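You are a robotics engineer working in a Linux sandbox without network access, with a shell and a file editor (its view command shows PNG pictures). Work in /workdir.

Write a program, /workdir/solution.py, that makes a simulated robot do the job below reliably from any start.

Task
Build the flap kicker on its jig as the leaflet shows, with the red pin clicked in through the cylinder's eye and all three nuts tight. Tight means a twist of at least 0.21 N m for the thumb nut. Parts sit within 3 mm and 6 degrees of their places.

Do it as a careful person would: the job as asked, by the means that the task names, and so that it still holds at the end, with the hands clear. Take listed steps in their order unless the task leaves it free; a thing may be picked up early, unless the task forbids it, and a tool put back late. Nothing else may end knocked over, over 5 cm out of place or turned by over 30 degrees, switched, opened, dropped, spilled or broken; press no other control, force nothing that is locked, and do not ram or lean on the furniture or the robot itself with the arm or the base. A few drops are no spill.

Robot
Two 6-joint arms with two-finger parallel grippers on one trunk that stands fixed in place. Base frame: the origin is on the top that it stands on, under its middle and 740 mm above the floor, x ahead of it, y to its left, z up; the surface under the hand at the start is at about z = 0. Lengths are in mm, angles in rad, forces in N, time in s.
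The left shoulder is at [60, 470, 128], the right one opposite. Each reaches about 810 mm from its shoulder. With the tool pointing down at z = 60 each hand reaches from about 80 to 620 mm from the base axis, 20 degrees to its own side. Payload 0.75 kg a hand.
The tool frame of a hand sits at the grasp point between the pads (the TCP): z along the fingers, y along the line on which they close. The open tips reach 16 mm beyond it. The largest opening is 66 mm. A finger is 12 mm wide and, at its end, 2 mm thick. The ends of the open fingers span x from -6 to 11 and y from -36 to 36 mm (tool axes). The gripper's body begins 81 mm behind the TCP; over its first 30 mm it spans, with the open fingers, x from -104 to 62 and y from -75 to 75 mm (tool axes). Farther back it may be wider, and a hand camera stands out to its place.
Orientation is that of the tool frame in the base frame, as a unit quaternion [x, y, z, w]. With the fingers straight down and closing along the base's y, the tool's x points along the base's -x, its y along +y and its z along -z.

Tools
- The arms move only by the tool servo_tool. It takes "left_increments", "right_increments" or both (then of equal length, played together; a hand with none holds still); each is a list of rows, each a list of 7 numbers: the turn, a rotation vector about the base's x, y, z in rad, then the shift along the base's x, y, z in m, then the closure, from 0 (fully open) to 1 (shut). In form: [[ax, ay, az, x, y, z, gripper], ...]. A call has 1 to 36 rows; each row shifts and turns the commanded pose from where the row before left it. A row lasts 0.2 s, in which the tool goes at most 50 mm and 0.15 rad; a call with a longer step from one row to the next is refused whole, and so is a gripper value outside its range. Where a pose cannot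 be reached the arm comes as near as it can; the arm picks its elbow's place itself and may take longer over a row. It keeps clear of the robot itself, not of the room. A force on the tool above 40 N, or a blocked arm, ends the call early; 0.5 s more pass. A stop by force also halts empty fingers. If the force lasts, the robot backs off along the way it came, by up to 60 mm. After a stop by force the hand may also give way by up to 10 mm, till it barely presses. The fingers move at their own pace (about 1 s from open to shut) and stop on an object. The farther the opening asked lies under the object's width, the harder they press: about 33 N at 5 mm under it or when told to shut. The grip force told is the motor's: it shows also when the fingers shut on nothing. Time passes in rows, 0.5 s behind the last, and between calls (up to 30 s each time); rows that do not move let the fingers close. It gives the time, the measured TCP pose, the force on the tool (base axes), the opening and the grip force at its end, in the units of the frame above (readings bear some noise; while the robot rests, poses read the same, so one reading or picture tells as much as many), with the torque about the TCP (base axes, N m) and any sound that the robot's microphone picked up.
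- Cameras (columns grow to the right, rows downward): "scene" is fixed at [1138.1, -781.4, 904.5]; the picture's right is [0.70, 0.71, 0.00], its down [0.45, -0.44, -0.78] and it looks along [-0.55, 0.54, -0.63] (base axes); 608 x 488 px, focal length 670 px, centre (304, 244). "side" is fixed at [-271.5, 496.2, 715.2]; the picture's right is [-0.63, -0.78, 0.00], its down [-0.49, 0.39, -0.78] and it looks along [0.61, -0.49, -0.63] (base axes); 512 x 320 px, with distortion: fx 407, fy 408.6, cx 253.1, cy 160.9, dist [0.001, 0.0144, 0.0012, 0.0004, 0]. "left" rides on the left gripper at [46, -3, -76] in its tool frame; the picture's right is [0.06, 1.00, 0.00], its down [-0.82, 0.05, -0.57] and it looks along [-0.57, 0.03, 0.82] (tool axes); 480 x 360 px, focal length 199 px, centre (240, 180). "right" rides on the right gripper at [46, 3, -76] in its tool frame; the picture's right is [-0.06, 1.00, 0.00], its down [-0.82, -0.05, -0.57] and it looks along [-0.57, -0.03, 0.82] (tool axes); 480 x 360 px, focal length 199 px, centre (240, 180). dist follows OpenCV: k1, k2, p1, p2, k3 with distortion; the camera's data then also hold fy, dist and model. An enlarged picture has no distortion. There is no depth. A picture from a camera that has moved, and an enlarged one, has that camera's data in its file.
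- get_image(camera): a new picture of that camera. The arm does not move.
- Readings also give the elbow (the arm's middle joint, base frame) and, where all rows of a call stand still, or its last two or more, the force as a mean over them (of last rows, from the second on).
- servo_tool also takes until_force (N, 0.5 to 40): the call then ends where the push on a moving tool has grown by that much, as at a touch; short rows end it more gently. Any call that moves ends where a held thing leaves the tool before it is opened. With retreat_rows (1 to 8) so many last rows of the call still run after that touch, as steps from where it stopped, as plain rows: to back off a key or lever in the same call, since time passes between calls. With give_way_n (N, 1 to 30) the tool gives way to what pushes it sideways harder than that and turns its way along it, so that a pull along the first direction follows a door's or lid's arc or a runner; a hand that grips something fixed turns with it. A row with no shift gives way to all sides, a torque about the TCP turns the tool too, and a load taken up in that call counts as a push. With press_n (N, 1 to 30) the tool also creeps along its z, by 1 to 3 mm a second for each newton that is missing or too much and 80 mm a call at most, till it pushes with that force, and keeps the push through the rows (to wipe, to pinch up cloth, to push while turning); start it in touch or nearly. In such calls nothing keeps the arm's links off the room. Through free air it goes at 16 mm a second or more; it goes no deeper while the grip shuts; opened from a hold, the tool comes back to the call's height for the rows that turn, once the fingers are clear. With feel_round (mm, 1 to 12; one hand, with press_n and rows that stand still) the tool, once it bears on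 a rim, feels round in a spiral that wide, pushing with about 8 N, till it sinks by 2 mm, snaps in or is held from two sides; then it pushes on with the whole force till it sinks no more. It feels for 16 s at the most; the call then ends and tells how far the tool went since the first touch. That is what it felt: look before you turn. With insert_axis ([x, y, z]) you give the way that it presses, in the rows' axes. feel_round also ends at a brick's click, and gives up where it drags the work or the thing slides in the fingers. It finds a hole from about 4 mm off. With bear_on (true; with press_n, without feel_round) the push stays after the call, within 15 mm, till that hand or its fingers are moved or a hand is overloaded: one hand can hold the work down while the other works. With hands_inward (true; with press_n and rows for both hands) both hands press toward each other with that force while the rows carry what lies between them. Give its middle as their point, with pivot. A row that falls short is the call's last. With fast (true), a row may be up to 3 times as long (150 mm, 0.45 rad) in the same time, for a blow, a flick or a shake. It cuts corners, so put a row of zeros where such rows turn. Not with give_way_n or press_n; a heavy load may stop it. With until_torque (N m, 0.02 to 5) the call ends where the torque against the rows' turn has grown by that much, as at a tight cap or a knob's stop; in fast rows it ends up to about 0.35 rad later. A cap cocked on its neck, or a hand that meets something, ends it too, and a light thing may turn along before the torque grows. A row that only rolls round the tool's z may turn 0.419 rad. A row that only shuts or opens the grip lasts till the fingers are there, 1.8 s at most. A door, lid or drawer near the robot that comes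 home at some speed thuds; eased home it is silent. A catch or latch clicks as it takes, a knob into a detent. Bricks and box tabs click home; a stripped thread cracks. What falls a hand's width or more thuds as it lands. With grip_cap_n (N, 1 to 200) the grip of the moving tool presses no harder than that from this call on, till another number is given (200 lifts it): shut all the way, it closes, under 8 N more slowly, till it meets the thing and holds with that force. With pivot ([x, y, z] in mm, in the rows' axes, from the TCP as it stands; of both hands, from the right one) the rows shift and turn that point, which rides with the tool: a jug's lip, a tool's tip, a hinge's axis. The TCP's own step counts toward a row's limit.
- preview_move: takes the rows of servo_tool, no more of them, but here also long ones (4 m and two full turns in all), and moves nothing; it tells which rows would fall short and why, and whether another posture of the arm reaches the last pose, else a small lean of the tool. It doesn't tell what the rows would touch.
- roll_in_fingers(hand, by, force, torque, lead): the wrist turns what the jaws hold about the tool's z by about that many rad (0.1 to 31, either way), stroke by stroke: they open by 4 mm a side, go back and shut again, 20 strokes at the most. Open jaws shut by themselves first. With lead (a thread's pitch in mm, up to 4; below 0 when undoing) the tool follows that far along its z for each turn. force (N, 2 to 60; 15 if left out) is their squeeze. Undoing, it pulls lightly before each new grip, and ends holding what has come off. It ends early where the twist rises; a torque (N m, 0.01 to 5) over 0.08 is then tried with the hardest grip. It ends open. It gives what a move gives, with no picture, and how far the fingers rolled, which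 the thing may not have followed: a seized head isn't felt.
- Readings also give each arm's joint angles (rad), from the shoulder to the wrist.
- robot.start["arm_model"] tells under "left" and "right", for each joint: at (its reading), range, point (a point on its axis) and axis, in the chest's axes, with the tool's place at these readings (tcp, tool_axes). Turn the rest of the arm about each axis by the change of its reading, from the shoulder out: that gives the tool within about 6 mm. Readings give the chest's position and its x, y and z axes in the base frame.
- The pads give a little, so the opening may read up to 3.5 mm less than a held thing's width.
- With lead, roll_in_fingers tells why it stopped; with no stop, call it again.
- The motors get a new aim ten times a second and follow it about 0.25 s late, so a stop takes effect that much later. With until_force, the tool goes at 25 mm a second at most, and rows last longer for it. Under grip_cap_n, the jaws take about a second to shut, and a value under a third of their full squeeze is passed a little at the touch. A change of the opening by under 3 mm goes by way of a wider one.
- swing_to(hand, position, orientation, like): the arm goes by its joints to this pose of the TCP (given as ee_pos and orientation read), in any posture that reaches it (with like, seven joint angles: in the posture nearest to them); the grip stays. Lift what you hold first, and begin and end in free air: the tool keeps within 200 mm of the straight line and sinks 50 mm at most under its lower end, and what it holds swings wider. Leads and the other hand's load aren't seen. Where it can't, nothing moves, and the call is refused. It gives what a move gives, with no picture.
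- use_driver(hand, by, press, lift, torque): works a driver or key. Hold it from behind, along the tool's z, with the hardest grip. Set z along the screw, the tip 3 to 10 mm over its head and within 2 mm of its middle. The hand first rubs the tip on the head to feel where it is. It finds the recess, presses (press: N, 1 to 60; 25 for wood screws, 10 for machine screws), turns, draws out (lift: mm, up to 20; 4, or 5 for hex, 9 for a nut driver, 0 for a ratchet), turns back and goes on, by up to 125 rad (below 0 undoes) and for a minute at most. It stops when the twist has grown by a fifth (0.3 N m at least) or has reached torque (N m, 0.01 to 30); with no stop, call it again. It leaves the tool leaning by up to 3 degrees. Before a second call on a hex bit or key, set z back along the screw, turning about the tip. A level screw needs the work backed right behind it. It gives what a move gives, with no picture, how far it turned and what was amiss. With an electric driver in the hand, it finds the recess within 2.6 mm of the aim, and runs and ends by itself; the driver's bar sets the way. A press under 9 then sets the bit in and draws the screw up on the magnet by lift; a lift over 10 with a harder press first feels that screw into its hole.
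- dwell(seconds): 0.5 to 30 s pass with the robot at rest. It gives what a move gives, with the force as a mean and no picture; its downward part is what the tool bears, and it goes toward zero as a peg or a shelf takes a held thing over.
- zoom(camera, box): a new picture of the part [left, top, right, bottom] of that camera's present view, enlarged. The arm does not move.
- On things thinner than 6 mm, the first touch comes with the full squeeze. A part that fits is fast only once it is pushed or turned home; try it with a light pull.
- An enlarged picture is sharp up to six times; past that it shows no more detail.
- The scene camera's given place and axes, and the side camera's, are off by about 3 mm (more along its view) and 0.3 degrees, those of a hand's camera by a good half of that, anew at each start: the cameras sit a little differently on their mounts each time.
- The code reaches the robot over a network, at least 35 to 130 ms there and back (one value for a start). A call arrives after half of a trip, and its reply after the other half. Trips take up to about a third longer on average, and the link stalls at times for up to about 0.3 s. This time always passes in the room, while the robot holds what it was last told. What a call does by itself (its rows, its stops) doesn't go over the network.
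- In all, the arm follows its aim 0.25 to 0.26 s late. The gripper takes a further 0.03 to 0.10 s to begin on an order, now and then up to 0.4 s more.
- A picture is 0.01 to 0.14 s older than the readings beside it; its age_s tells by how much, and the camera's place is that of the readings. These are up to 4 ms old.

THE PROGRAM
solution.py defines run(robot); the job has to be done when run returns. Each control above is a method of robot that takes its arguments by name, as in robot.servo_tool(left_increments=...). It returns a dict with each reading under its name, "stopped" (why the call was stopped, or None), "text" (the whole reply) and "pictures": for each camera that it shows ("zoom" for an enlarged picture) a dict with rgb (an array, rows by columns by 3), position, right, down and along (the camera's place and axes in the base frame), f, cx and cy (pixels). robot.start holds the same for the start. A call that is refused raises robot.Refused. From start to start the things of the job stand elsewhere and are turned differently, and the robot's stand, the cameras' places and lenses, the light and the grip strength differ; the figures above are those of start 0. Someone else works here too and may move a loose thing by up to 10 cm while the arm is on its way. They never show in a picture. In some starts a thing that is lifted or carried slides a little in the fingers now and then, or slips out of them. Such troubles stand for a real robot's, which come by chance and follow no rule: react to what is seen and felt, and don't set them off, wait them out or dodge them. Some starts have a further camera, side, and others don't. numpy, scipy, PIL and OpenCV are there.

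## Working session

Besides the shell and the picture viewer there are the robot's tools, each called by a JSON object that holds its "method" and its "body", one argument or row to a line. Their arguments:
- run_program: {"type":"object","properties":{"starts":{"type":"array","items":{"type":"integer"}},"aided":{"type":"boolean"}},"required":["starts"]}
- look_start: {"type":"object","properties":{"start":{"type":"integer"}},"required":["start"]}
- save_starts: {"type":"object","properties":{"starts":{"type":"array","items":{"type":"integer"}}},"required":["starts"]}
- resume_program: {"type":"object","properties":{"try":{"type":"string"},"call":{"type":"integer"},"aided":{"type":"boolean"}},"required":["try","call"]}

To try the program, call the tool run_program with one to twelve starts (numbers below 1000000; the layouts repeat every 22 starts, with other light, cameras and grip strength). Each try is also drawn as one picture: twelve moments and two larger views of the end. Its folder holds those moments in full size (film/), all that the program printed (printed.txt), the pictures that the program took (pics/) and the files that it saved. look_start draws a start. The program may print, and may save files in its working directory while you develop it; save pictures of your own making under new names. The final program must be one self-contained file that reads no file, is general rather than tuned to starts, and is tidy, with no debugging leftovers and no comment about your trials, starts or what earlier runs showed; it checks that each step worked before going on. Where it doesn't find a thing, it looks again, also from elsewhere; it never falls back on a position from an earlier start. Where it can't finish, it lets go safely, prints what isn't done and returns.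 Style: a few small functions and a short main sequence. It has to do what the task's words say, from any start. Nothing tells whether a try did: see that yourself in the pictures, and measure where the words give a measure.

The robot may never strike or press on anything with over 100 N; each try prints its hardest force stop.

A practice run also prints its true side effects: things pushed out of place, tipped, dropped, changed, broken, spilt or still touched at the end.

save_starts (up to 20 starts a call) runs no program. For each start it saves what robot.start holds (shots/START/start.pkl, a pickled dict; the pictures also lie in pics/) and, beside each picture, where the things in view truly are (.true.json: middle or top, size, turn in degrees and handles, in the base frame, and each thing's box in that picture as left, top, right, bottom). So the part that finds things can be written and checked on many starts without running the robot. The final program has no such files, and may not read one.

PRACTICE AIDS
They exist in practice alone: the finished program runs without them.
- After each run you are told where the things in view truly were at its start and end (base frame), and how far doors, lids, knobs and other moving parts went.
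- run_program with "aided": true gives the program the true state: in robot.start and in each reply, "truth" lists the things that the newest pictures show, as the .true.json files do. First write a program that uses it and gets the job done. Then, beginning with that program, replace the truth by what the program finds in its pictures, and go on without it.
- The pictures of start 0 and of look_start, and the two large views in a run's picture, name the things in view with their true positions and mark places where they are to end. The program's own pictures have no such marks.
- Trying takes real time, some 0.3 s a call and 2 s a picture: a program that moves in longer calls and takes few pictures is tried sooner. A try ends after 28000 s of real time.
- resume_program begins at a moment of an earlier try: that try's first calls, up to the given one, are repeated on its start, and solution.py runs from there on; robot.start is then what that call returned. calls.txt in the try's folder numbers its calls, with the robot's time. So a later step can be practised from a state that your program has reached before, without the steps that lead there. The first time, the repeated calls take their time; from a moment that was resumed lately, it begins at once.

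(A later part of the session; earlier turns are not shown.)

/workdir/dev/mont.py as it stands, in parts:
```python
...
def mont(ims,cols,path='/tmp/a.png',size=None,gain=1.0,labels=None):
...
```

```bash
cd /workdir; cat dev/kin.py dev/lib0.py dev/mont.py dev/v0.py
```

```text
import numpy as np
from scipy.spatial.transform import Rotation as R
def rot(ax,a):
    c,s=np.cos(a),np.sin(a); T=np.eye(4); i,j=(ax+1)%3,(ax+2)%3
    T[i,i]=T[j,j]=c; T[i,j]=-s; T[j,i]=s; return T
def tr(x,y,z):
    T=np.eye(4); T[:3,3]=x,y,z; return T
def frames(q,side):
    """side +1 left, -1 right; q six joints"""
    F=[tr(60,470*side,127.9)@rot(2,-side*q[0])]
    F.append(F[-1]@rot(1,q[1]))
    F.append(F[-1]@tr(59.55,0,300)@rot(1,q[2]))
    F.append(F[-1]@tr(0,0,300)@rot(2,-side*q[3]))
    F.append(F[-1]@rot(1,q[4]))
    F.append(F[-1]@tr(0,0,199.7)@rot(2,-side*q[5]))
    return F
def fk(q,side): return frames(q,side)[-1]
def joints(r,h): return np.delete(np.array(r[h+'_joint angles']),2)
def readT(r,h):
    T=np.eye(4); T[:3,:3]=R.from_quat(r[h+'_orientation']).as_matrix(); T[:3,3]=r[h+'_ee_pos']; return T
def ik(T,side):
    w=T[:3,3]-199.7*T[:3,2]-[60,470*side,127.9]
    yaw=np.arctan2(w[1],w[0]); rr=np.hypot(w[0],w[1]); d=np.linalg.norm(w); a=np.hypot(59.55,300); b=300; off=np.arctan2(59.55,300)
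    c=(d*d-a*a-b*b)/(2*a*b)
    if abs(c)>1: return None
    e=np.arccos(c); q1=np.arctan2(rr,w[2])-np.arctan2(b*np.sin(e),a+b*c)-off; q2=e+off
    M=((rot(2,yaw)@rot(1,q1+q2)).T@T)[:3,:3]
    return np.array([-side*yaw,q1,q2,-side*np.arctan2(M[1,2],M[0,2]),np.arccos(M[2,2]),-side*np.arctan2(M[2,1],-M[2,0])])
import numpy as np, cv2, pickle
from scipy.spatial.transform import Rotation as R
DOWN=R.from_quat([0,1,0,0])
def ori(yaw=0,pitch=0,roll=0):
    """yaw about base z; pitch>0 tips the fingers toward the tool's -x (ahead)"""
    return R.from_euler('z',yaw)*R.from_euler('y',-pitch)*R.from_euler('x',roll)*DOWN
class Arm:
    def __init__(s,robot,hand):
        s.robot,s.hand=robot,hand; s.r=robot.start
        s.p=np.array(s.r[hand+'_ee_pos']); s.q=R.from_quat(s.r[hand+'_orientation']); s.g=0
    def read(s): return np.array(s.r[s.hand+'_ee_pos']),R.from_quat(s.r[s.hand+'_orientation'])
    def swing(s,p,q):
        s.r=s.robot.swing_to(hand=s.hand,position=list(map(float,p)),orientation=q.as_quat().tolist()); s.p,s.q=np.array(p,float),q
        return s.r
    def go(s,p,q=None,g=None,step=30,hold=0,**kw):
        q=s.q if q is None else q
        if g is not None: s.g=g
        dp=np.array(p,float)-s.p; dr=(q*s.q.inv()).as_rotvec()
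        n=max(1,int(np.ceil(max(np.linalg.norm(dp)/step,np.linalg.norm(dr)/0.12))))
        rows=[[*map(float,dr/n),*map(float,dp/n/1000),s.g]]*n+[[0]*6+[s.g]]*hold
        s.r=s.robot.servo_tool(**{s.hand+'_increments':rows},**kw); s.p,s.q=np.array(p,float),q
        return s.r
def proj(p,X):
    d=np.asarray(X,float)-p['position']
    z=d@p['along']
    return np.stack([p['cx']+p['f']*(d@p['right'])/z,p['cy']+p['f']*(d@p['down'])/z],-1)
def zoom_at(robot,cam,uv,k,W=480,H=360):
    w,h=W/k,H/k
    x=int(np.clip(uv[0]-w/2,0,W-w)); y=int(np.clip(uv[1]-h/2,0,H-h))
    return robot.zoom(camera=cam,box=[x,y,int(x+w),int(y+h)])['pictures']['zoom']
import cv2,numpy as np
def mont(ims,cols,path='/tmp/a.png',size=None,gain=1.0,labels=None):
    ims=[np.ascontiguousarray(i) for i in ims]
    if size is None: size=ims[0].shape[1::-1]
    ims=[cv2.resize(i,size,interpolation=cv2.INTER_AREA) if i.shape[1::-1]!=tuple(size) else i.copy() for i in ims]
    if labels:
        for i,l in zip(ims,labels): cv2.putText(i,str(l),(3,14),0,0.45,(255,255,0),1)
    while len(ims)%cols: ims.append(ims[0]*0)
    m=np.vstack([np.hstack(ims[i:i+cols]) for i in range(0,len(ims),cols)])
    cv2.imwrite(path,np.clip(m[:,:,::-1]*gain,0,255).astype(np.uint8))
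import numpy as np, cv2
from scipy.spatial import ConvexHull
from scipy.spatial.transform import Rotation

def pose(shift=(0, 0, 0), turn=(0, 0, 0)):
    T = np.eye(4); T[:3, :3] = cv2.Rodrigues(np.array(turn, float))[0]; T[:3, 3] = shift
    return T
def twist(T): return np.r_[Rotation.from_matrix(T[:3, :3]).as_rotvec(), T[:3, 3]]
def untwist(x): return pose(x[3:], x[:3])
inv=np.linalg.inv
def carry(T, X): return np.asarray(X, float) @ T[:3, :3].T + T[:3, 3]

class Picture:
    def __init__(self, shot, place=None):
        self.rgb, self.f = shot["rgb"], shot["f"]
        self.centre = np.array([shot["cx"], shot["cy"]])
        self.size = np.array(self.rgb.shape[1::-1])
        self.place = place
        if place is None:
            self.place = np.eye(4)
            self.place[:3, :3] = Rotation.from_matrix(np.array([shot[k] for k in ("right", "down", "along")]).T).as_matrix()
            self.place[:3, 3] = shot["position"]
        smooth = cv2.GaussianBlur(self.rgb.astype(np.float32), (0, 0), 0.7)
        self.tone = 16 * np.sqrt(smooth)
        self.blue = 200 * (smooth[..., 2] - smooth[..., 0]) / (smooth[..., 2] + smooth[..., 0] + 20)
    def project(self, X):
        C = carry(inv(self.place), X)
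        return self.centre + self.f * C[..., :2] / np.maximum(C[..., 2:], 1), C[..., 2]
    def shows(self, uv, margin=3):
        return np.all((uv > margin) & (uv < self.size - margin), -1)
def sample(image, uv):
    uv = (uv - 0.5).astype(np.float32)
    return cv2.remap(image, uv[..., 0], uv[..., 1], cv2.INTER_LINEAR, borderMode=cv2.BORDER_REPLICATE)

def ring(centre, radius, count):
    a = (np.arange(count) + 0.5) * 2 * np.pi / count
    return np.array(centre) + radius * np.c_[np.cos(a), np.sin(a)]
def lift(xy, z): return np.c_[xy, np.full(len(xy), z)]

class Shape:
    def __init__(self, pitch):
        self.pitch, self.edges, self.barrels, self.solids = pitch, [], [], []
    def line(self, a, b):
        a, b = np.array(a, float), np.array(b, float)
        length = np.linalg.norm(b - a)
        n = max(3, int(length / self.pitch))
        t = (np.arange(n)[:, None] + 1) / (n + 1)
        return np.c_[a + t * (b - a), np.tile((b - a) / length, (n, 1))]
    def circle(self, centre, radius, z, frame=np.eye(4)):
        n = max(12, int(2 * np.pi * radius / self.pitch))
        u = ring((0, 0), 1, n)
        self.edges.append(np.c_[carry(frame, lift(centre + radius * u, z)), lift(u[:, ::-1] * [-1, 1], 0) @ frame[:3, :3].T])
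    def outline(self, corners, z):
        for a, b in zip(corners, np.roll(corners, -1, 0)):
            self.edges.append(self.line([*a, z], [*b, z]))
    def solid(self, corners, z0, z1, frame=np.eye(4)):
        self.solids.append(carry(frame, np.r_[lift(corners, z0), lift(corners, z1)]))
    def barrel(self, centre, radius, z0, z1, frame=np.eye(4)):
        self.barrels.append((frame @ pose([*centre, 0]), radius, z0, z1))
        self.solid(ring(centre, radius, 16), z0, z1, frame)
    def done(self):
        self.edges = np.vstack(self.edges); self.planes=[np.unique(ConvexHull(s).equations.round(6),axis=0) for s in self.solids]
        return self
    def hides(self, X, eye, grow=-0.3):
        hidden = np.zeros(len(X), bool)
        for planes in self.planes:
            gap, slope = X @ planes[:, :3].T + planes[:, 3] - grow, (eye - X) @ planes[:, :3].T
            t = -gap / np.where(np.abs(slope) < 1e-9, 1e-9, slope)
            hidden |= np.where(slope < -1e-9, t, 0).max(1) < np.where(slope >= -1e-9, t, 1).min(1)
        return hidden
    def seen_from(self, eye):
        edges = [self.edges]
        for frame, radius, z0, z1 in self.barrels:
            e = carry(inv(frame), eye)
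            spread = np.arccos(min(1, radius / np.hypot(e[0], e[1])))
            for a in np.arctan2(e[1], e[0]) + np.array([spread, -spread]):
                x, y = radius * np.cos(a), radius * np.sin(a)
                edges.append(self.line(*carry(frame, [[x, y, z0], [x, y, z1]])))
        edges = np.vstack(edges)
        return edges[~self.hides(edges[:, :3], eye)]

PLATE_L = [(28, 0), (82, 138), (76, 150), (50, 150), (36, 138), (-28, 0)]
PLATE_R = [(-28, 0), (26, -138), (40, -150), (66, -150), (72, -138), (28, 0)]
PLATE = np.array(PLATE_L + PLATE_R[1:-1], float)
BASE = np.array([(-13, -170), (163, -170), (175, -158), (175, 158), (163, 170), (-13, 170), (-25, 158), (-25, -158)], float)
def jig_shape():
    s = Shape(4)
    s.outline(PLATE, 30); s.outline(PLATE, 22); s.solid(PLATE_L, 22, 30); s.solid(PLATE_R, 22, 30)
    s.outline(BASE, 12); s.solid(BASE, 0, 12)
    s.pitch = 2
    s.circle((52, 122), 10.5, 30); s.circle((12.7, 30.1), 4.5, 30)
    for c in ((32.3, 76.1), (10, -28), (45.3, -126)):
        s.barrel(c, 4, 30, 78.2); s.circle(c, 3, 79.2)
    s.barrel((45.3, -126), 6, 30, 55)
    for c in ((23, -63.9), (31.5, -87.9)):
        s.barrel(c, 3, 30, 45); s.circle(c, 2, 45.7)
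    s.barrel((147.7, -40.5), 4.1, 12, 51); s.circle((147.7, -40.5), 3.1, 52)
    return s.done()

def traces(pic, edges, T):
    """pixel, unit normal and depth of edge samples"""
    X = carry(T, edges[:, :3])
    uv, depth = pic.project(X)
    t = pic.project(X + 0.1 * edges[:, 3:] @ T[:3, :3].T)[0] - uv
    t /= np.linalg.norm(t, axis=1, keepdims=True) + 1e-9
    return uv, t[:, ::-1] * [1, -1], depth

def find_edges(pic, uv, normal, reach):
    steps = np.arange(-np.ceil(reach) - 1, np.ceil(reach) + 1.1, 0.5)
    lines = uv[:, None] + steps[:, None] * normal[:, None]
    along = (normal[:, ::-1] * [1, -1])[:, None]
    profile = sum(sample(pic.tone, lines + k * along) for k in (-1.2, 0, 1.2)) / 3
    slope = np.linalg.norm(profile[:, 2:] - profile[:, :-2], axis=-1) / 1.73
    a, b, c = slope[:, :-2], slope[:, 1:-1], slope[:, 2:]
    steps = steps[2:-2]
    best = np.argmax(np.sqrt(b) * ((b >= a) & (b > c)) * np.exp(-0.5 * (steps / reach) ** 2), 1)
    a, b, c = (v[np.arange(len(uv)), best] for v in (a, b, c))
    return steps[best] + 0.25 * np.clip((a - c) / np.minimum(a - 2 * b + c, -1e-6), -2, 2), b * ((b >= a) & (b > c))

def fit(shape, pics, T, spread, reaches, covered=None):
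    """spread: sigma of the six components of the pose in the shape's own axes"""
    start, prior = T, np.diag(1 / np.square(spread)) if np.ndim(spread)==1 else inv(spread)
    for reach in reaches:
        rows, gaps, weights, total = [], [], [], 0
        for pic in pics:
            eye = carry(inv(T), pic.place[:3, 3])
            edges = shape.seen_from(eye)
            uv, normal, depth = traces(pic, edges, T)
            keep = pic.shows(uv) & (depth > 20)
            if covered: keep &= ~covered(carry(T, edges[:, :3]), pic)
            if not keep.any(): continue
            edges, uv, normal, depth = edges[keep], uv[keep], normal[keep], depth[keep]
            pixels = max(1.5, reach * pic.f / np.median(depth))
            gap, strength = find_edges(pic, uv, normal, pixels)
            pull = np.c_[normal, -np.sum(normal * (uv - pic.centre), 1) / pic.f] * (pic.f / depth)[:, None]
            pull = pull @ pic.place[:3, :3].T @ T[:3, :3]
            rows.append(np.c_[np.cross(edges[:, :3], pull), pull]); gaps.append(gap)
            weights.append(np.c_[np.clip(strength / 4 - 0.4, 0, 1), np.full(len(gap), pixels / 3)])
        if not rows: return T, 0, inv(prior), 0
        J, gap, (trust, scale) = np.vstack(rows), np.concatenate(gaps), np.vstack(weights).T
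        x, moved = np.zeros(6), twist(inv(start) @ T)
        for _ in range(6):
            miss = (gap - J @ x) / scale
            w = trust / (1 + miss ** 2) ** 2 / (2 * scale) ** 2
            H = J.T @ (w[:, None] * J) + prior
            x = np.linalg.solve(H, J.T @ (w * gap) - prior @ moved)
        T = T @ untwist(x)
    return T, np.mean(trust * (np.abs(miss) < 1.5)), inv(H), len(miss)

def slide(shape, pic, T, reach, turns=(0,), covered=None):
    """best image-plane shift"""
    k = min(1, 1.2*np.linalg.norm(T[:3,3]-pic.place[:3,3]) / pic.f*max(1,25/reach))
    tone = cv2.GaussianBlur(cv2.resize(pic.tone, None, fx=k, fy=k, interpolation=cv2.INTER_AREA),(0,0),1.0)
    gx, gy = cv2.Sobel(tone, -1, 1, 0)/8, cv2.Sobel(tone, -1, 0, 1)/8
    xx, yy, xy = (gx*gx).mean(-1), (gy*gy).mean(-1), (gx*gy).mean(-1)
    field = np.dstack([xx-yy, 2*xy]) / (xx+yy+4)[...,None]
    best=(-9,T)
    for turn in turns:
        U = T @ pose(turn=(0,0,turn))
        edges = shape.seen_from(carry(inv(U), pic.place[:3, 3]))
        uv, n, depth = traces(pic, edges, U)
        keep = pic.shows(uv) & (depth > 20)
        if covered: keep &= ~covered(carry(U, edges[:, :3]), pic)
        if keep.sum()<10: continue
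        uv, n, depth = uv[keep]*k, n[keep], np.median(depth[keep])
        r = int(reach*pic.f*k/depth)+1
        pad = np.pad(field, ((r,r),(r,r),(0,0)))
        score = np.zeros((2*r+1,2*r+1))
        for (u,v),(a,b) in zip(uv.astype(int), n):
            score += pad[v:v+2*r+1,u:u+2*r+1] @ np.array([a*a-b*b,2*a*b],np.float32)
        score /= len(uv)
        j,i = np.unravel_index(score.argmax(), score.shape)
        if score.max()>best[0]:
            mid=np.r_[(uv.mean(0)/k-pic.centre)/pic.f,1]; to=mid+np.r_[i-r,j-r,0]/k/pic.f
            w=np.cross(mid,to)/np.linalg.norm(mid)/np.linalg.norm(to)
            best=(score.max(), pic.place@pose(turn=w)@inv(pic.place)@U)
    return best[1],best[0]

def draw(pic, shape, T, k=1, covered=None):
    e = shape.seen_from(carry(inv(T), pic.place[:3, 3]))
    if covered: e=e[~covered(carry(T,e[:,:3]),pic)]
    im = cv2.resize(pic.rgb, None, fx=k, fy=k, interpolation=cv2.INTER_CUBIC)
    for u in pic.project(carry(T, e[:, :3]))[0]:
        if abs(u).max()<3000: cv2.circle(im, (int((u[0]*k-.5)*16), int((u[1]*k-.5)*16)), 10, (255, 0, 0), -1, cv2.LINE_AA, 4)
    return im
```

View /workdir/dev/leaflet_mosaic.png

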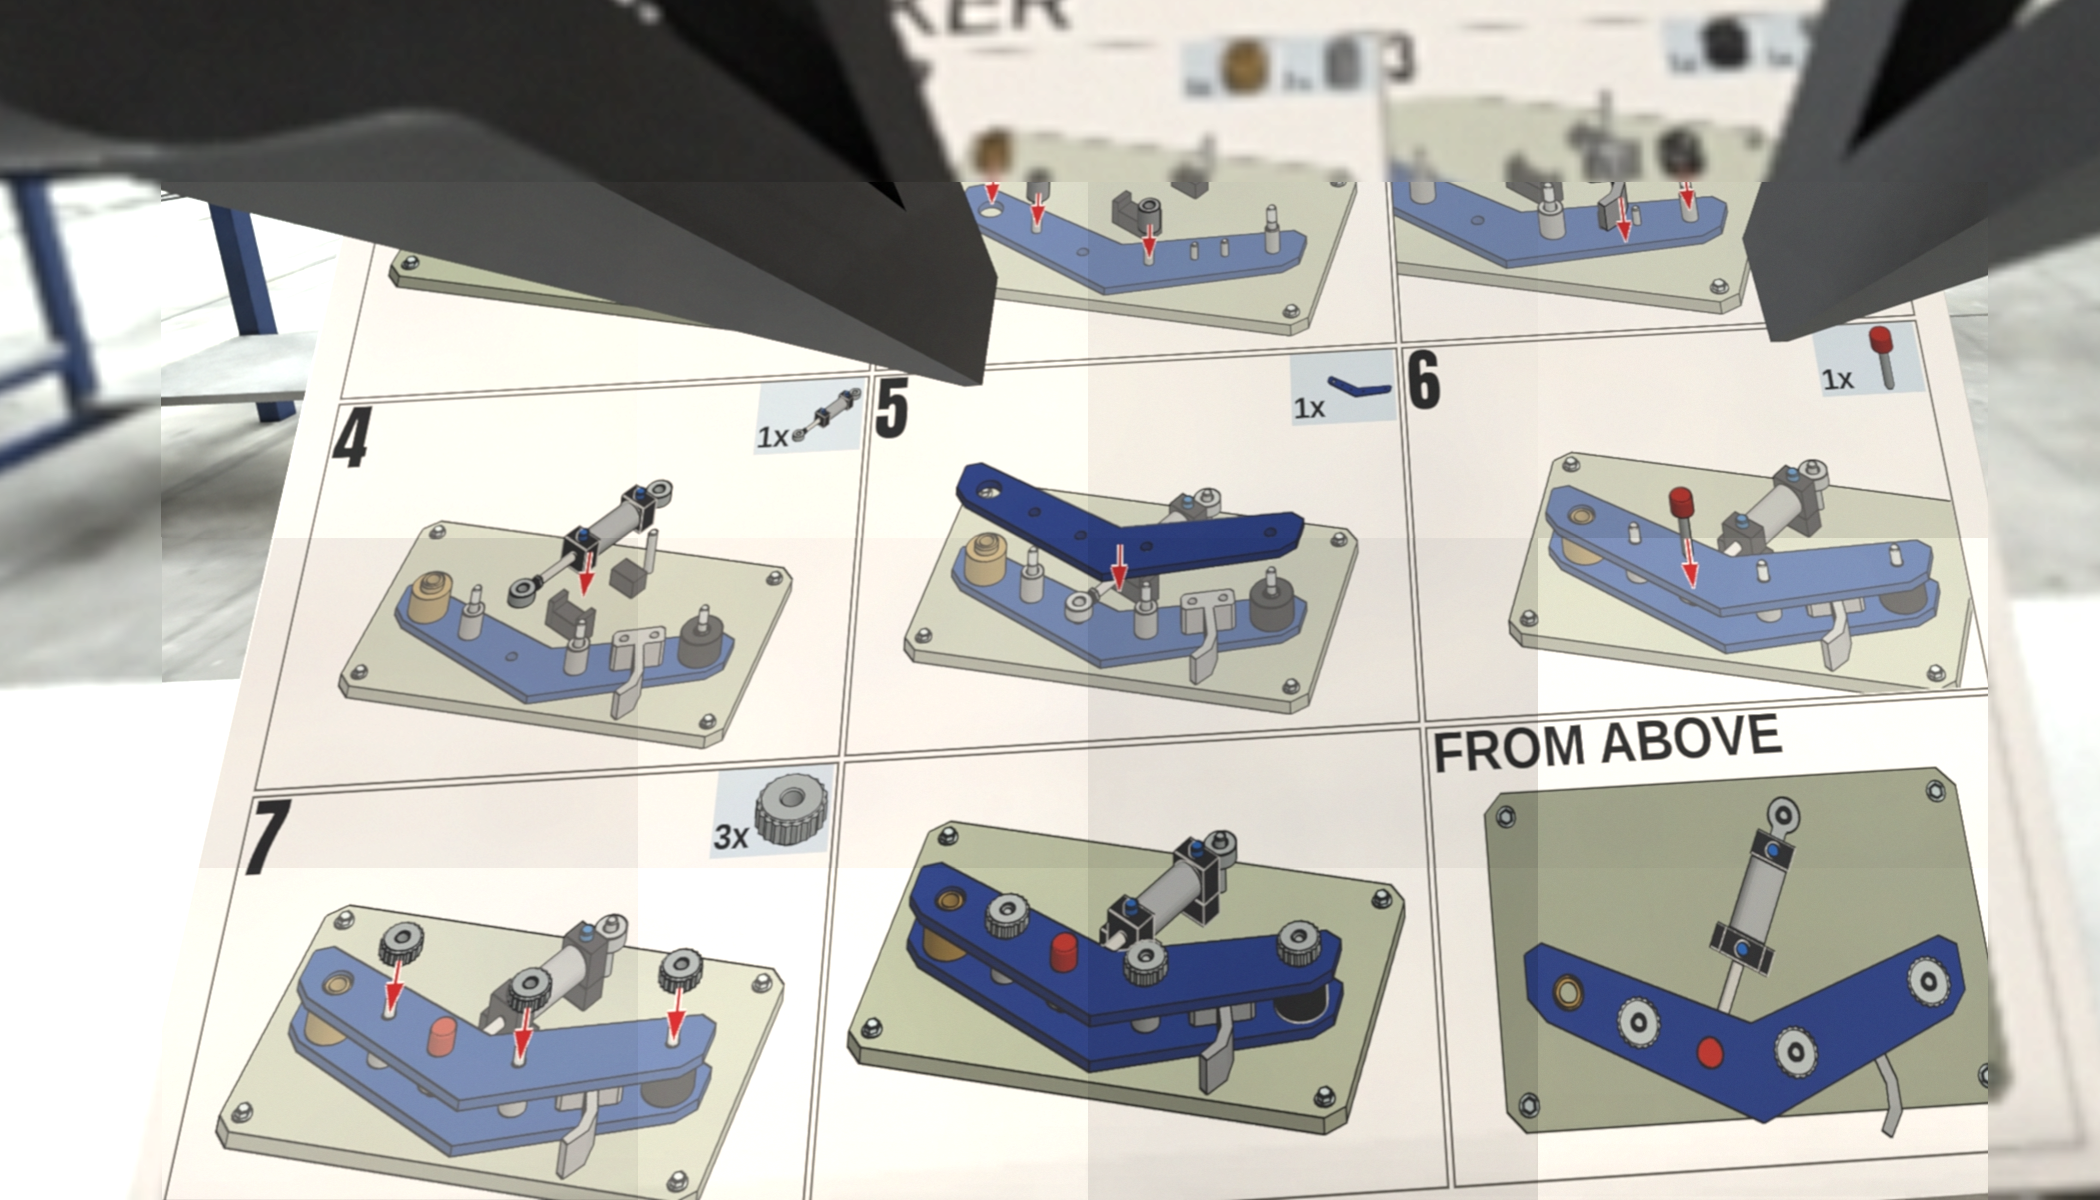

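View /workdir/start0/pics/000_scene.png

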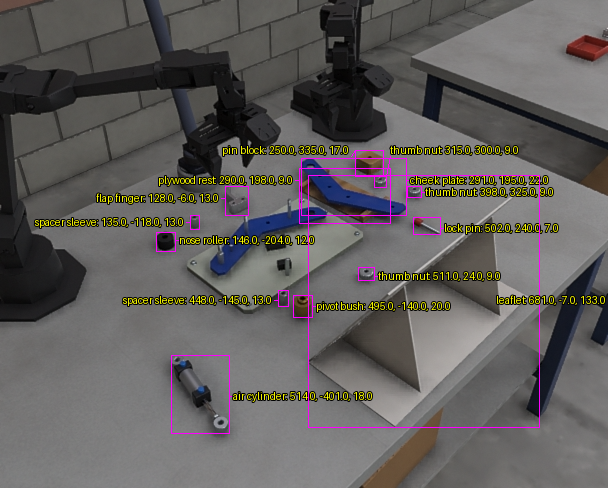

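```bash
cd /workdir; cat shots/0/pics/*scene.true.json | python3 -c "
import json,sys
d=json.load(sys.stdin)
print(type(d))
for t in (d if isinstance(d,list) else d.items()): print(t)
"; cat dev/geo.py dev/ba.py; ls runs/007_start0 runs/007_start0/pics | head -80
```

```text
<class 'dict'>
('time_s', 0.0)
('things', [{'name': 'spacer sleeve', 'centre': [448.0, -145.0, 13.0], 'size': [19.0, 18.0, 26.0], 'yaw': 173.0, 'tilt': 0, 'foot_top_z': [0.0, 26.0], 'box': [278, 290, 288, 306]}, {'name': 'spacer sleeve', 'centre': [135.0, -118.0, 13.0], 'size': [19.0, 18.0, 26.0], 'yaw': -51.0, 'tilt': 0, 'foot_top_z': [0.0, 26.0], 'box': [190, 215, 199, 229]}, {'name': 'pivot bush', 'centre': [495.0, -140.0, 20.0], 'size': [34.0, 34.0, 40.0], 'yaw': 172.0, 'tilt': 0, 'foot_top_z': [0.0, 40.0], 'box': [293, 295, 312, 317]}, {'name': 'flap finger', 'centre': [128.0, -6.0, 13.0], 'size': [44.0, 75.0, 25.0], 'yaw': -96.0, 'tilt': 0, 'foot_top_z': [0.0, 25.0], 'box': [225, 186, 248, 215]}, {'name': 'nose roller', 'centre': [146.0, -204.0, 12.0], 'size': [36.0, 34.0, 25.0], 'yaw': 41.0, 'tilt': 0, 'foot_top_z': [0.0, 25.0], 'box': [156, 232, 175, 251]}, {'name': 'air cylinder', 'centre': [514.0, -401.0, 18.0], 'size': [179.0, 28.0, 35.0], 'yaw': 169.0, 'tilt': 0, 'foot_top_z': [0.0, 35.0], 'box': [171, 355, 229, 433]}, {'name': 'cheek plate', 'centre': [291.0, 195.0, 22.0], 'size': [300.0, 110.0, 8.0], 'yaw': 4.0, 'tilt': 0, 'foot_top_z': [18.0, 26.0], 'box': [301, 158, 406, 215]}, {'name': 'lock pin', 'centre': [502.0, 240.0, 7.0], 'size': [18.0, 18.0, 62.0], 'yaw': -80.0, 'tilt': 83, 'foot_top_z': [-7.0, 21.0], 'box': [413, 217, 440, 234]}, {'name': 'thumb nut', 'centre': [511.0, 24.0, 9.0], 'size': [29.0, 29.0, 17.0], 'yaw': 174.0, 'tilt': 0, 'foot_top_z': [0.0, 17.0], 'box': [358, 267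, 374, 280]}, {'name': 'thumb nut', 'centre': [398.0, 325.0, 9.0], 'size': [29.0, 29.0, 17.0], 'yaw': -69.0, 'tilt': 0, 'foot_top_z': [0.0, 17.0], 'box': [407, 186, 421, 197]}, {'name': 'thumb nut', 'centre': [315.0, 300.0, 9.0], 'size': [29.0, 29.0, 17.0], 'yaw': -60.0, 'tilt': 0, 'foot_top_z': [0.0, 17.0], 'box': [374, 176, 386, 187]}, {'name': 'plywood rest', 'centre': [290.0, 198.0, 9.0], 'size': [100.0, 192.0, 18.0], 'yaw': -86.0, 'tilt': 0, 'foot_top_z': [0.0, 18.0], 'box': [299, 168, 390, 223]}, {'name': 'pin block', 'centre': [250.0, 335.0, 17.0], 'size': [50.0, 50.0, 34.0], 'yaw': -90.0, 'tilt': 0, 'foot_top_z': [0.0, 34.0], 'box': [355, 150, 383, 176]}, {'name': 'leaflet', 'centre': [681.0, -7.0, 133.0], 'size': [420.0, 193.0, 265.0], 'yaw': -89.0, 'tilt': 0, 'foot_top_z': [0.0, 265.0], 'box': [308, 175, 539, 427]}])
"""offline edge fitting with free geometry"""
import numpy as np, cv2
from scipy.spatial.transform import Rotation as R
from scipy.spatial import ConvexHull
def camT(p):
    T=np.eye(4); M=np.array([p['right'],p['down'],p['along']]).T
    u,_,vt=np.linalg.svd(M); T[:3,:3]=u@vt; T[:3,3]=p['position']; return T
def se3(v):
    T=np.eye(4); T[:3,:3]=R.from_rotvec(v[:3]).as_matrix(); T[:3,3]=v[3:6]; return T
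def ap(T,X): return np.asarray(X)@T[:3,:3].T+T[:3,3]
def pix(p,Xc): return np.stack([p['cx']+p['f']*Xc[...,0]/Xc[...,2],p['cy']+p['f']*Xc[...,1]/Xc[...,2]],-1)
def seg(a,b,n,m=0.08):
    a,b=np.array(a,float),np.array(b,float); t=np.linspace(m,1-m,n)[:,None]
    return a+t*(b-a),np.tile((b-a)/np.linalg.norm(b-a),(n,1))
def circ(c,r,z,n=24):
    a=(np.arange(n)+.5)*2*np.pi/n
    return np.c_[c[0]+r*np.cos(a),c[1]+r*np.sin(a),np.full(n,z)],np.c_[-np.sin(a),np.cos(a),np.zeros(n)]
def sil(c,r,z0,z1,eye,n=8):
    d=eye[:2]-np.array(c); a=np.arctan2(d[1],d[0]); b=np.arccos(min(1,r/np.linalg.norm(d)))
    o=[seg([c[0]+r*np.cos(a+s*b),c[1]+r*np.sin(a+s*b),z0],[c[0]+r*np.cos(a+s*b),c[1]+r*np.sin(a+s*b),z1],n) for s in (1,-1)]
    return np.vstack([x[0] for x in o]),np.vstack([x[1] for x in o])
def solid(poly,z0,z1):
    poly=np.array(poly); return ConvexHull(np.vstack([np.c_[poly,np.full(len(poly),z)] for z in (z0,z1)])).equations
def cyl(c,r,z0,z1): return solid(circ(c,r,0,12)[0][:,:2],z0,z1)
def hidden(P,eye,solids,grow=-0.3):
    h=np.zeros(len(P),bool); D=eye-P
    for E in solids:
        a=P@E[:,:3].T+E[:,3]-grow; b=D@E[:,:3].T
        t=-a/np.where(np.abs(b)<1e-9,1e-9,b)
        t0=np.max(np.where(b<0,t,0),1); t1=np.min(np.where(b>=0,t,1),1)
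        h|=t0<t1
    return h
def chans(p):
    if 'ch' not in p:
        im=cv2.GaussianBlur(p['rgb'].astype(np.float32),(0,0),0.7)
        p['ch']=np.sqrt(im)*16
        p['blue']=(im[...,2]-im[...,0])/(im[...,2]+im[...,0]+20)*200
    return p
def measure(p,uv,n,reach,img,sign=0):
    s=np.arange(-reach-1,reach+1.01,0.5); t=np.c_[-n[:,1],n[:,0]]
    prof=0
    for k in (-1,0,1):
        g=(uv[:,None]+k*t[:,None]+s[None,:,None]*n[:,None]-.5).astype(np.float32)
        prof=prof+cv2.remap(img,g[...,0],g[...,1],cv2.INTER_CUBIC,borderMode=cv2.BORDER_REPLICATE)/3
    d=prof[:,2:]-prof[:,:-2]
    g=np.linalg.norm(d,axis=-1)/1.73 if d.ndim==3 else (np.abs(d) if not sign else np.maximum(d*sign,0))
    s=s[1:-1]; i=np.clip(np.argmax(g*np.exp(-.5*(s/reach)**2),1),1,len(s)-2); r=np.arange(len(i))
    for _ in range(3):
        i=np.clip(i+(g[r,i+1]>g[r,i])*1-((g[r,i-1]>g[r,i])&(g[r,i+1]<=g[r,i])),1,len(s)-2)
    a,b,c=g[r,i-1],g[r,i],g[r,i+1]
    off=s[i]+0.5*np.clip(0.5*(a-c)/np.minimum(a-2*b+c,-1e-6),-1,1)
    return off,b*(b>=a)*(b>=c)
def draw(p,uv,off=None,n=None,k=1):
    im=cv2.resize(p['rgb'],None,fx=k,fy=k,interpolation=cv2.INTER_CUBIC)
    for u in uv: cv2.circle(im,(int((u[0]*k-.5)*16),int((u[1]*k-.5)*16)),14,(255,0,0),-1,cv2.LINE_AA,4)
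    return im
import sys; sys.path.insert(0,'/workdir/dev')
from geo import *
from mont import mont
import pickle
L=pickle.load(open('/workdir/runs/008_start0/log.pkl','rb'))
G=dict(zt=30,th=8,zb=11.5,bx0=-25,bx1=175,by0=-170,by1=170,bc=12,bigr=10.6,pinr=4.6,sr=4,sh=49,cr=6,chh=25,dr=3,dh=16,px=149.4,py=-41.9,pr=4,ph=54,tr=3,
 kx=72,ky=-2,ka=27.7,kl=7,kw=21,kwi=15,kh=36,kh0=27,rx=122,ry=-28,rl=7,rw=13,rh=27)
for n,(x,y) in dict(apex=(-28,0),inner=(28,0),big=(51,121.9),d1=(22.6,-63.4),d2=(31.2,-87.1),l1=(35.4,137.5),l2=(50.2,150),l3=(74.7,150),l4=(81.6,137.5),pin=(12.3,30),r1=(26.1,-137.7),r2=(39.5,-150),r3=(64.3,-150),r4=(71.9,-137.8),sa=(31.5,76.3),sb=(9.5,-27.8),sc=(44.2,-124.7)).items(): G[n+'x']=x; G[n+'y']=y
_solid,_cyl=solid,cyl
def build(G,eye,solids=True):
    solid,cyl=(_solid,_cyl) if solids else (lambda *a:0,)*2
    g=type('g',(),G); V=lambda n: np.array([G[n+'x'],G[n+'y']])
    A=[V(n) for n in ('inner','l4','l3','l2','l1','apex')]; B=[V(n) for n in ('apex','r1','r2','r3','r4','inner')]
    poly=A+B[1:-1]; E=[]
    def add(x,kind): E.append((x[0],x[1],np.full(len(x[0]),kind)))
    def outline(poly,z0,z1,ns,kind,both=False):
        for i,n in enumerate(ns):
            a,b=poly[i],poly[(i+1)%len(poly)]
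            out=np.array([b[1]-a[1],a[0]-b[0]])
            front=out@(eye[:2]-a)>0
            z=z0 if front and not both else z1
            add(seg([*a,z],[*b,z],n),kind)
    outline(poly,g.zt-g.th,g.zt,[30,4,8,4,36,36,4,8,4,30],1)
    base=np.array([[g.bx0+g.bc,g.by0],[g.bx1-g.bc,g.by0],[g.bx1,g.by0+g.bc],[g.bx1,g.by1-g.bc],[g.bx1-g.bc,g.by1],[g.bx0+g.bc,g.by1],[g.bx0,g.by1-g.bc],[g.bx0,g.by0+g.bc]])
    outline(base,0,g.zb,[30,4,50,4,30,4,50,4],0,True)
    S=[solid(A,g.zt-g.th,g.zt),solid(B,g.zt-g.th,g.zt)]
    add(circ(V('big'),g.bigr,g.zt,32),0); add(circ(V('pin'),g.pinr,g.zt,20),0)
    for c in (V('sa'),V('sb')):
        add(sil(c,g.sr,g.zt+12,g.zt+g.sh-2,eye,10),0); add(circ(c,g.tr,g.zt+g.sh,16),0); S.append(cyl(c,g.sr,g.zt,g.zt+g.sh-1))
    c=V('sc')
    add(sil(c,g.cr,g.zt+8,g.zt+g.chh-2,eye,6),0); add(sil(c,g.sr,g.zt+g.chh+2,g.zt+g.sh-2,eye,6),0); add(circ(c,g.tr,g.zt+g.sh,16),0)
    S+=[cyl(c,g.cr,g.zt,g.zt+g.chh),cyl(c,g.sr,g.zt,g.zt+g.sh-1)]
    for c in (V('d1'),V('d2')):
        add(sil(c,g.dr,g.zt+4,g.zt+g.dh-1,eye,5),0); add(circ(c,g.dr-1,g.zt+g.dh,10),0); S.append(cyl(c,g.dr,g.zt,g.zt+g.dh-1))
    c=np.array([g.px,g.py]); add(sil(c,g.pr,g.zb+5,g.ph-2,eye,12),0); add(circ(c,g.pr-1,g.ph,12),0); S.append(cyl(c,g.pr,g.zb,g.ph-1))
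    ka=np.radians(g.ka); u=np.array([np.cos(ka),-np.sin(ka)]); v=np.array([np.sin(ka),np.cos(ka)])
    for c,l,w0,w1,h in (([g.kx,g.ky],g.kl,g.kwi,g.kw,g.kh),([g.kx,g.ky],g.kl,-g.kw,-g.kwi,g.kh),([g.kx,g.ky],g.kl,-g.kwi,g.kwi,g.kh0),([g.rx,g.ry],g.rl,-g.rw,g.rw,g.rh)):
        P=[c+a*u+b*v for a,b in ((-l,w0),(l,w0),(l,w1),(-l,w1))]
        outline(P,g.zb,h,[4,4,4,4],0); S.append(solid(P,g.zb,h))
    return [np.concatenate([e[i] for e in E]) for i in range(3)],S
runs/007_start0:
calls.txt
film
film.png
log.pkl
pics
printed.txt
solution.py

runs/007_start0/pics:
000_left.json
000_left.png
000_right.json
000_right.png
000_scene.json
000_scene.png
000_side.json
000_side.png
008_right.json
008_right.png
009_zoom.json
009_zoom.png
015_right.json
015_right.png
016_zoom.json
016_zoom.png
022_right.json
022_right.png
023_zoom.json
023_zoom.png
029_right.json
029_right.png
030_zoom.json
030_zoom.png
036_right.json
036_right.png
037_zoom.json
037_zoom.png
043_right.json
043_right.png
044_zoom.json
044_zoom.png
050_right.json
050_right.png
051_zoom.json
051_zoom.png
057_right.json
057_right.png
058_zoom.json
058_zoom.png
064_right.json
064_right.png
065_zoom.json
065_zoom.png
071_right.json
071_right.png
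072_zoom.json
072_zoom.png
082_left.json
082_left.png
083_zoom.json
083_zoom.png
089_left.json
089_left.png
090_zoom.json
090_zoom.png
096_left.json
096_left.png
097_zoom.json
097_zoom.png
103_left.json
103_left.png
104_zoom.json
104_zoom.png
110_left.json
110_left.png
111_zoom.json
111_zoom.png
117_left.json
117_left.png
```

```bash
cd /workdir; cat > /tmp/a.py <<'E'
import sys; sys.path.insert(0,'/workdir/dev')
import pickle, numpy as np
from mont import mont
L=pickle.load(open('runs/007_start0/log.pkl','rb'))
for i,(tag,r,f,z) in enumerate(L): print(i,tag,z['f'],z['rgb'].shape,np.round(z['position']))
mont([z['rgb'] for t,r,f,z in L],4,labels=[f'{i} {t[0]}' for i,t in enumerate(L)],gain=1.2)
F,C,M=pickle.load(open('runs/009_start0/log.pkl','rb'))
print({k:(v['f'],v['rgb'].shape) for k,v in F.items()})
E
python3 /tmp/a.py
```

```text
0 sleeve 1191.6 (360, 480, 3) [ 375. -202.  152.]
1 sleeve 1191.6 (360, 480, 3) [ 417. -144.  175.]
2 bush 794.4 (360, 480, 3) [ 421. -197.  158.]
3 bush 794.4 (360, 480, 3) [ 459. -144.  174.]
4 cyl 397.2 (360, 480, 3) [ 438. -466.  153.]
5 cyl 397.2 (360, 480, 3) [ 482. -410.  180.]
6 roller 993.0 (360, 480, 3) [  72. -269.  154.]
7 roller 993.0 (360, 480, 3) [ 110. -210.  176.]
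8 finger 595.8 (360, 480, 3) [ 53. -74. 152.]
9 finger 595.8 (360, 480, 3) [ 92. -15. 173.]
10 pin 595.8 (360, 480, 3) [431. 294. 149.]
11 pin 595.8 (360, 480, 3) [473. 238. 170.]
12 nut 1191.6 (360, 480, 3) [327. 381. 152.]
13 nut 1191.6 (360, 480, 3) [372. 324. 174.]
14 block 595.8 (360, 480, 3) [177. 392. 158.]
15 block 595.8 (360, 480, 3) [224. 334. 184.]
{('scene', 'sleeve'): (4035.6, (488, 608, 3)), ('scene', 'sleeve2'): (4035.6, (488, 608, 3)), ('scene', 'cyl'): (4035.6, (488, 608, 3)), ('scene', 'roller'): (4035.6, (488, 608, 3)), ('scene', 'finger'): (4035.6, (488, 608, 3)), ('scene', 'pin'): (4035.6, (488, 608, 3)), ('scene', 'nut'): (4035.6, (488, 608, 3)), ('scene', 'nut2'): (4035.6, (488, 608, 3)), ('side', 'sleeve'): (2449.8, (320, 512, 3)), ('side', 'sleeve2'): (2452.1, (320, 512, 3)), ('side', 'cyl'): (2452.1, (320, 512, 3)), ('side', 'roller'): (2454.5, (320, 512, 3)), ('side', 'finger'): (2452.1, (320, 512, 3)), ('side', 'pin'): (2452.1, (320, 512, 3)), ('side', 'nut'): (2452.1, (320, 512, 3)), ('side', 'nut2'): (2452.1, (320, 512, 3))}
```

View /tmp/a.png

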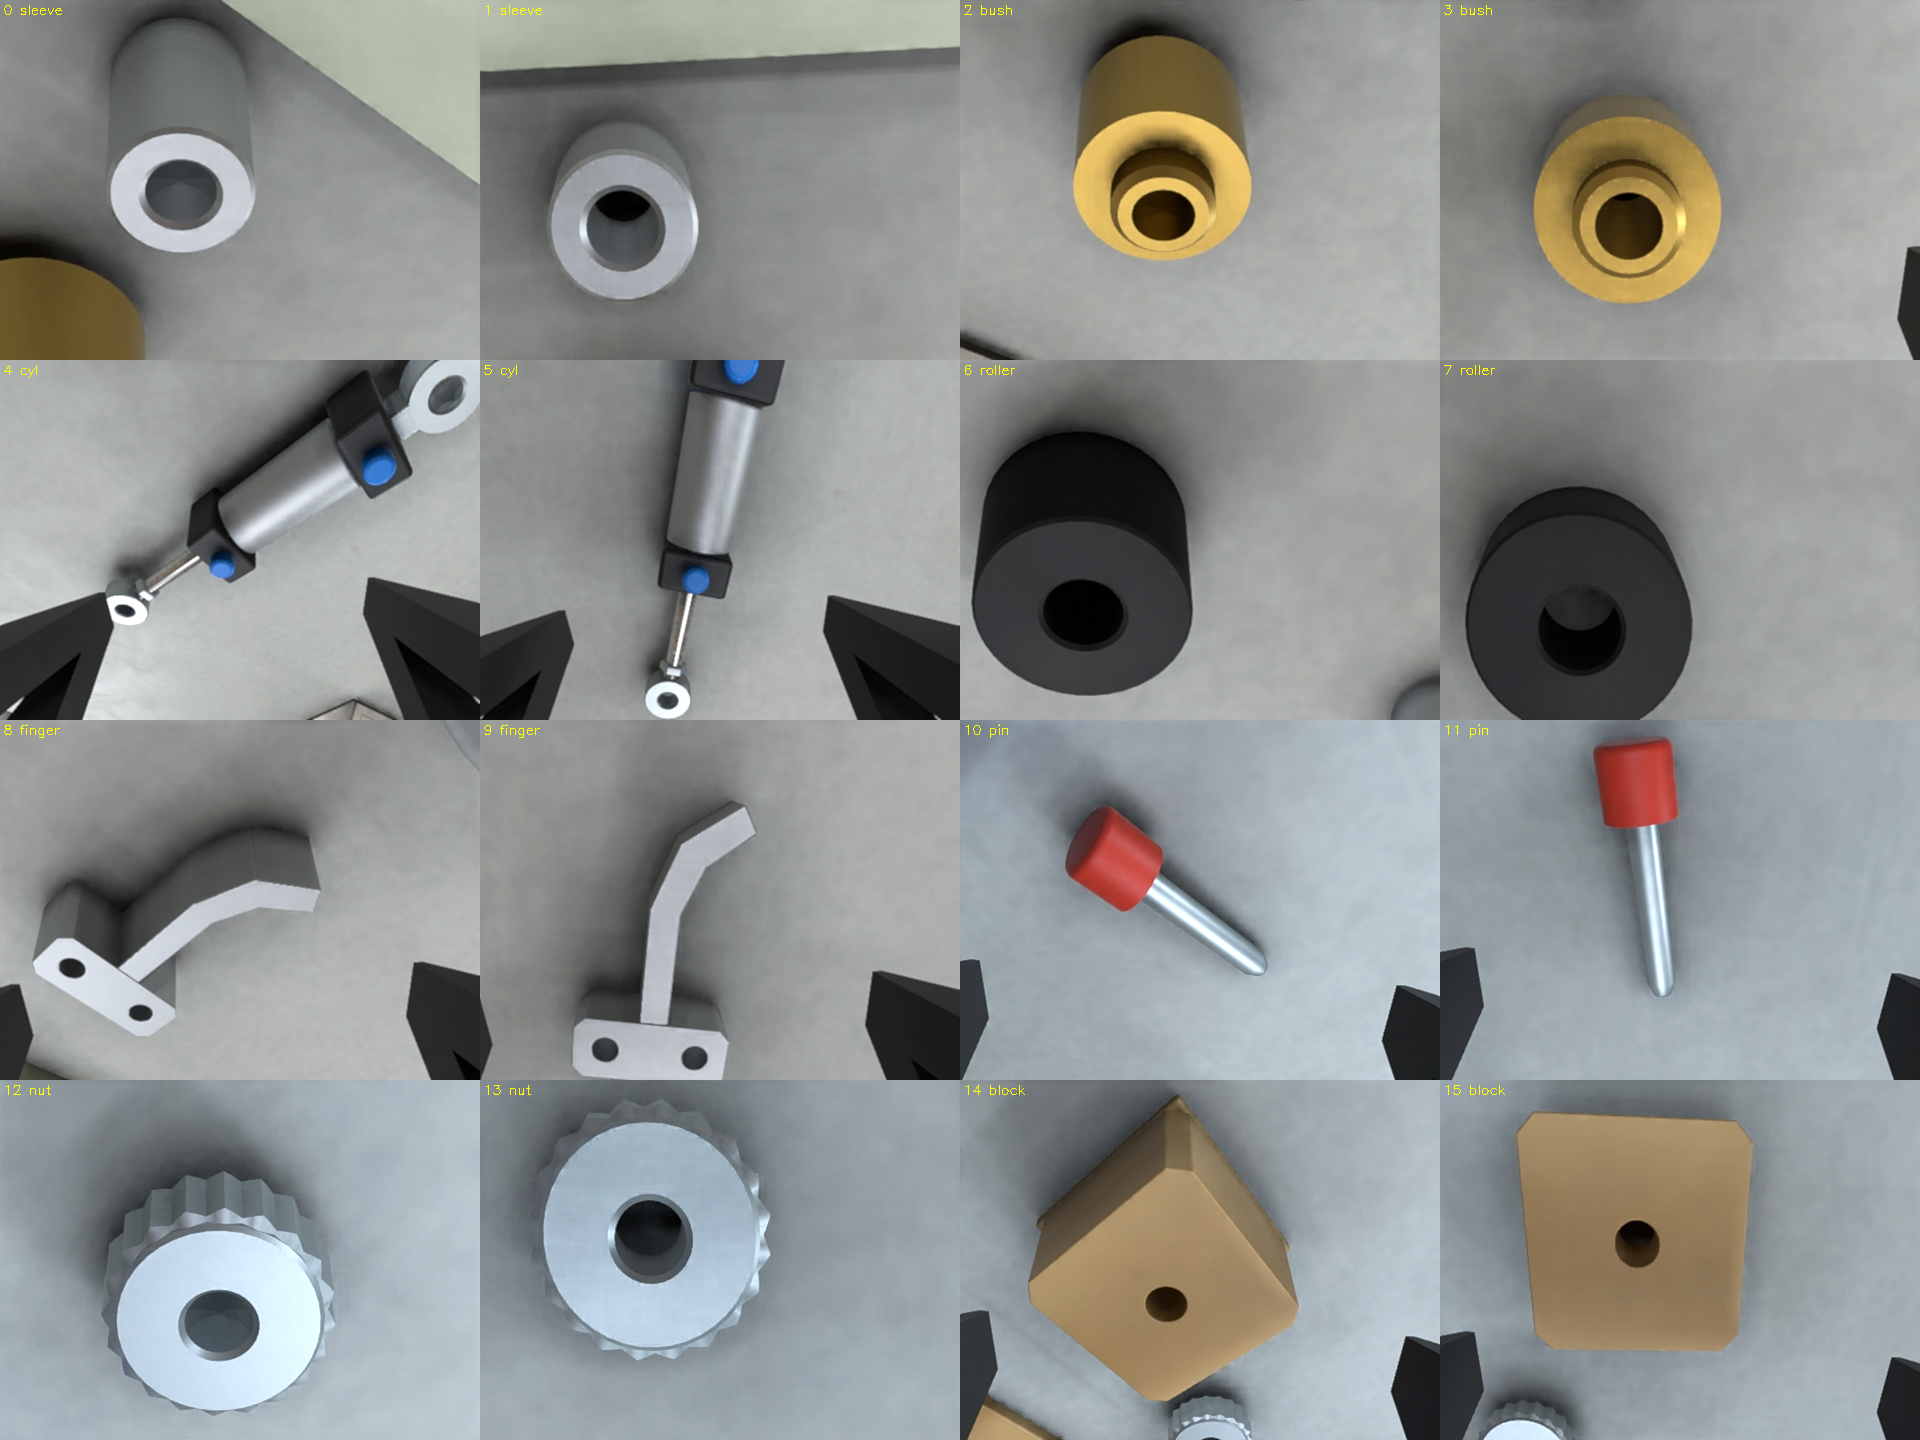

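```bash
cd /workdir; ls /tmp/*.py /tmp/*.pkl; cat /tmp/d.py; cat /tmp/g.py; cp /tmp/d.py dev/calib_d.py; cp /tmp/g.py dev/jigsearch_g.py
```

```text
/tmp/T0.pkl
/tmp/a.py
/tmp/c.py
/tmp/cal.pkl
/tmp/d.py
/tmp/e.py
/tmp/f.py
/tmp/g.py
/tmp/mos.py
import sys; sys.path.insert(0,'/workdir/dev')
from v0 import *; from kin import *
import pickle
from scipy.optimize import least_squares
np.set_printoptions(precision=2,suppress=True,linewidth=200)
out=[o for o in pickle.load(open('/tmp/cal.pkl','rb')) if o[5]>0.64]
S={'left':1,'right':-1}
for h in S:
    X=np.array([twist(inv(fk(joints(o[1],h),S[h]))@o[2]) for o in out if o[0]==h]); print(h,X.mean(0).round(4).tolist(),np.degrees(X.std(0)[:3]),X.std(0)[3:])
    X=np.array([twist(inv(readT(o[1],h))@o[2]) for o in out if o[0]==h]); print(h,np.degrees(X.std(0)[:3]),X.std(0)[3:])
HE={h:untwist(np.mean([twist(inv(fk(joints(o[1],h),S[h]))@o[2]) for o in out if o[0]==h],0)) for h in S}
def grav(q,s):
    F=frames(q,s); tau=np.zeros(6)
    ms=[(1,F[1]@[30,0,220,1],0.79),(2,F[2]@[0,0,110,1],0.32),(3,F[3]@[0,0,-50,1],0.41),(4,F[4]@[0,0,50,1],0.12),(5,F[5]@[0,0,-100,1],0.6)]
    ax=[2,1,1,2,1,2]
    for i in range(6):
        a=F[i][:3,ax[i]]*(-s if ax[i]==2 else 1)
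        for k,p,m in ms:
            if k>=i: tau[i]+=a@np.cross(p[:3]-F[i][:3,3],[0,0,-9.81*m])/1000
    return tau
def run(name,model,n,sig):
    def f(x,show=False):
        J=pose(x[:3],(0,0,x[3])); r=[]
        for h,rd,place,T,C,q,Tc in out:
            p=x[4:].reshape(2,-1)[0 if h=='left' else 1]; qq=joints(rd,h)
            cam=model(qq,S[h],p[6:],ik(Tc,S[h])-qq)@HE[h]@untwist(p[:6])
            true=J@inv(T)@place
            A=true@inv(HE[h]); B=cam@inv(HE[h])
            e=np.r_[np.degrees(Rotation.from_matrix(A[:3,:3]@B[:3,:3].T).as_rotvec()),A[:3,3]-B[:3,3]]
            r.append(e)
        r=np.array(r)
        if show: return r
        return np.r_[(r/[.15,.15,.15,.6,.6,.6]).ravel(),x[4:]/np.tile(np.r_[[.005]*3,[2]*3,sig],2)]
    s=least_squares(f,np.r_[251,-50,0,0,np.zeros(2*(6+n))],x_scale='jac',loss='soft_l1')
    r=f(s.x,True); print(name,'rms',np.sqrt((r**2).mean(0)),'med',np.median(abs(r),0),'jig',s.x[:4])
    for p in s.x[4:].reshape(2,-1): print('   he',np.degrees(p[:3]),p[3:6],'par',np.degrees(p[6:]))
    return r
if __name__=='__main__':
    run('offsets',lambda q,s,p,e:fk(q+p,s),6,[.05]*6)
    run('+grav',lambda q,s,p,e:fk(q+p[:6]+p[6:]*grav(q,s),s),12,[.05]*12)
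    r=run('+grav+dir',lambda q,s,p,e:fk(q+p[:6]+p[6:12]*grav(q,s)+p[12:]*np.tanh(grav(q,s)/0.05),s),18,[.05]*18)
    r=run('+grav+lin',lambda q,s,p,e:fk(q+p[:6]+p[6:12]*grav(q,s)+p[12:]*q,s),18,[.05]*18)
    for o,e in list(zip(out,r))[:32]: print(o[0][0],joints(o[1],o[0]),e)
import sys; sys.path.insert(0,'/workdir/dev')
from v0 import *; from mont import mont
import pickle,json,glob
np.set_printoptions(precision=1,suppress=True,linewidth=200)
JIG=jig_shape()
xs=np.arange(50,600,2.);ys=np.arange(-400,400,2.)
X=np.stack([*np.meshgrid(xs,ys,indexing='ij'),np.full((len(xs),len(ys)),28.)],-1)
res={}
for i in range(20):
    d=pickle.load(open(f'/workdir/shots/{i}/start.pkl','rb'))
    acc=np.zeros(X.shape[:2],np.float32); pics={k:Picture(v) for k,v in d['pictures'].items()}
    for k,p in pics.items():
        uv,z=p.project(X); b=sample(p.blue,uv); l=sample(p.tone,uv).max(-1)
        acc+=np.where(p.shows(uv)&(l>150),np.where(b>60,1,-1),0)*(1 if k in('scene','side') else .3)
    best=(-1e9,)
    for a in range(-30,31,2):
        t=np.zeros((200,200),np.float32); P=carry(pose(turn=(0,0,np.radians(a))),lift(PLATE,0))[:,:2]/2+100
        cv2.fillPoly(t,[P[:,::-1].round().astype(np.int32)],1); t=t-0.7*(cv2.dilate(t,np.ones((15,15)))-t)
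        s=cv2.filter2D(acc,-1,t,borderType=cv2.BORDER_CONSTANT); j=np.unravel_index(s.argmax(),s.shape)
        if s.max()>best[0]: best=(s.max(),xs[j[0]],ys[j[1]],a)
    J=pose([best[1],best[2],0],(0,0,np.radians(best[3]))); res[i]=J
    pts=dict(big=(52,122),A=(32,76),pin=(13,30),knee=(0,0),B=(10,-28),d=(27,-76),C=(45,-126),cyl=(97,-14))
    print(i,best[1:],' R:',' '.join(f"{k} {np.linalg.norm(carry(J,[*v,0])[:2]-[60,-470]):.0f}" for k,v in pts.items()),' L:',' '.join(f"{k} {np.linalg.norm(carry(J,[*v,0])[:2]-[60,470]):.0f}" for k,v in pts.items()))
pickle.dump(res,open('/workdir/dev/jigs.pkl','wb'))
```

```bash
cd /workdir; cat > /tmp/a.py <<'E'
import sys; sys.path.insert(0,'/workdir/dev')
import pickle, numpy as np
from mont import mont
F,C,M=pickle.load(open('runs/009_start0/log.pkl','rb'))
ks=[k for k in F if k[1] in ('cyl','nut','pin','finger','roller','sleeve2')]
mont([F[k]['rgb'] for k in ks],4,size=(480,385),labels=ks,gain=1.3)
E
python3 /tmp/a.py
```

```text
(no output)
```

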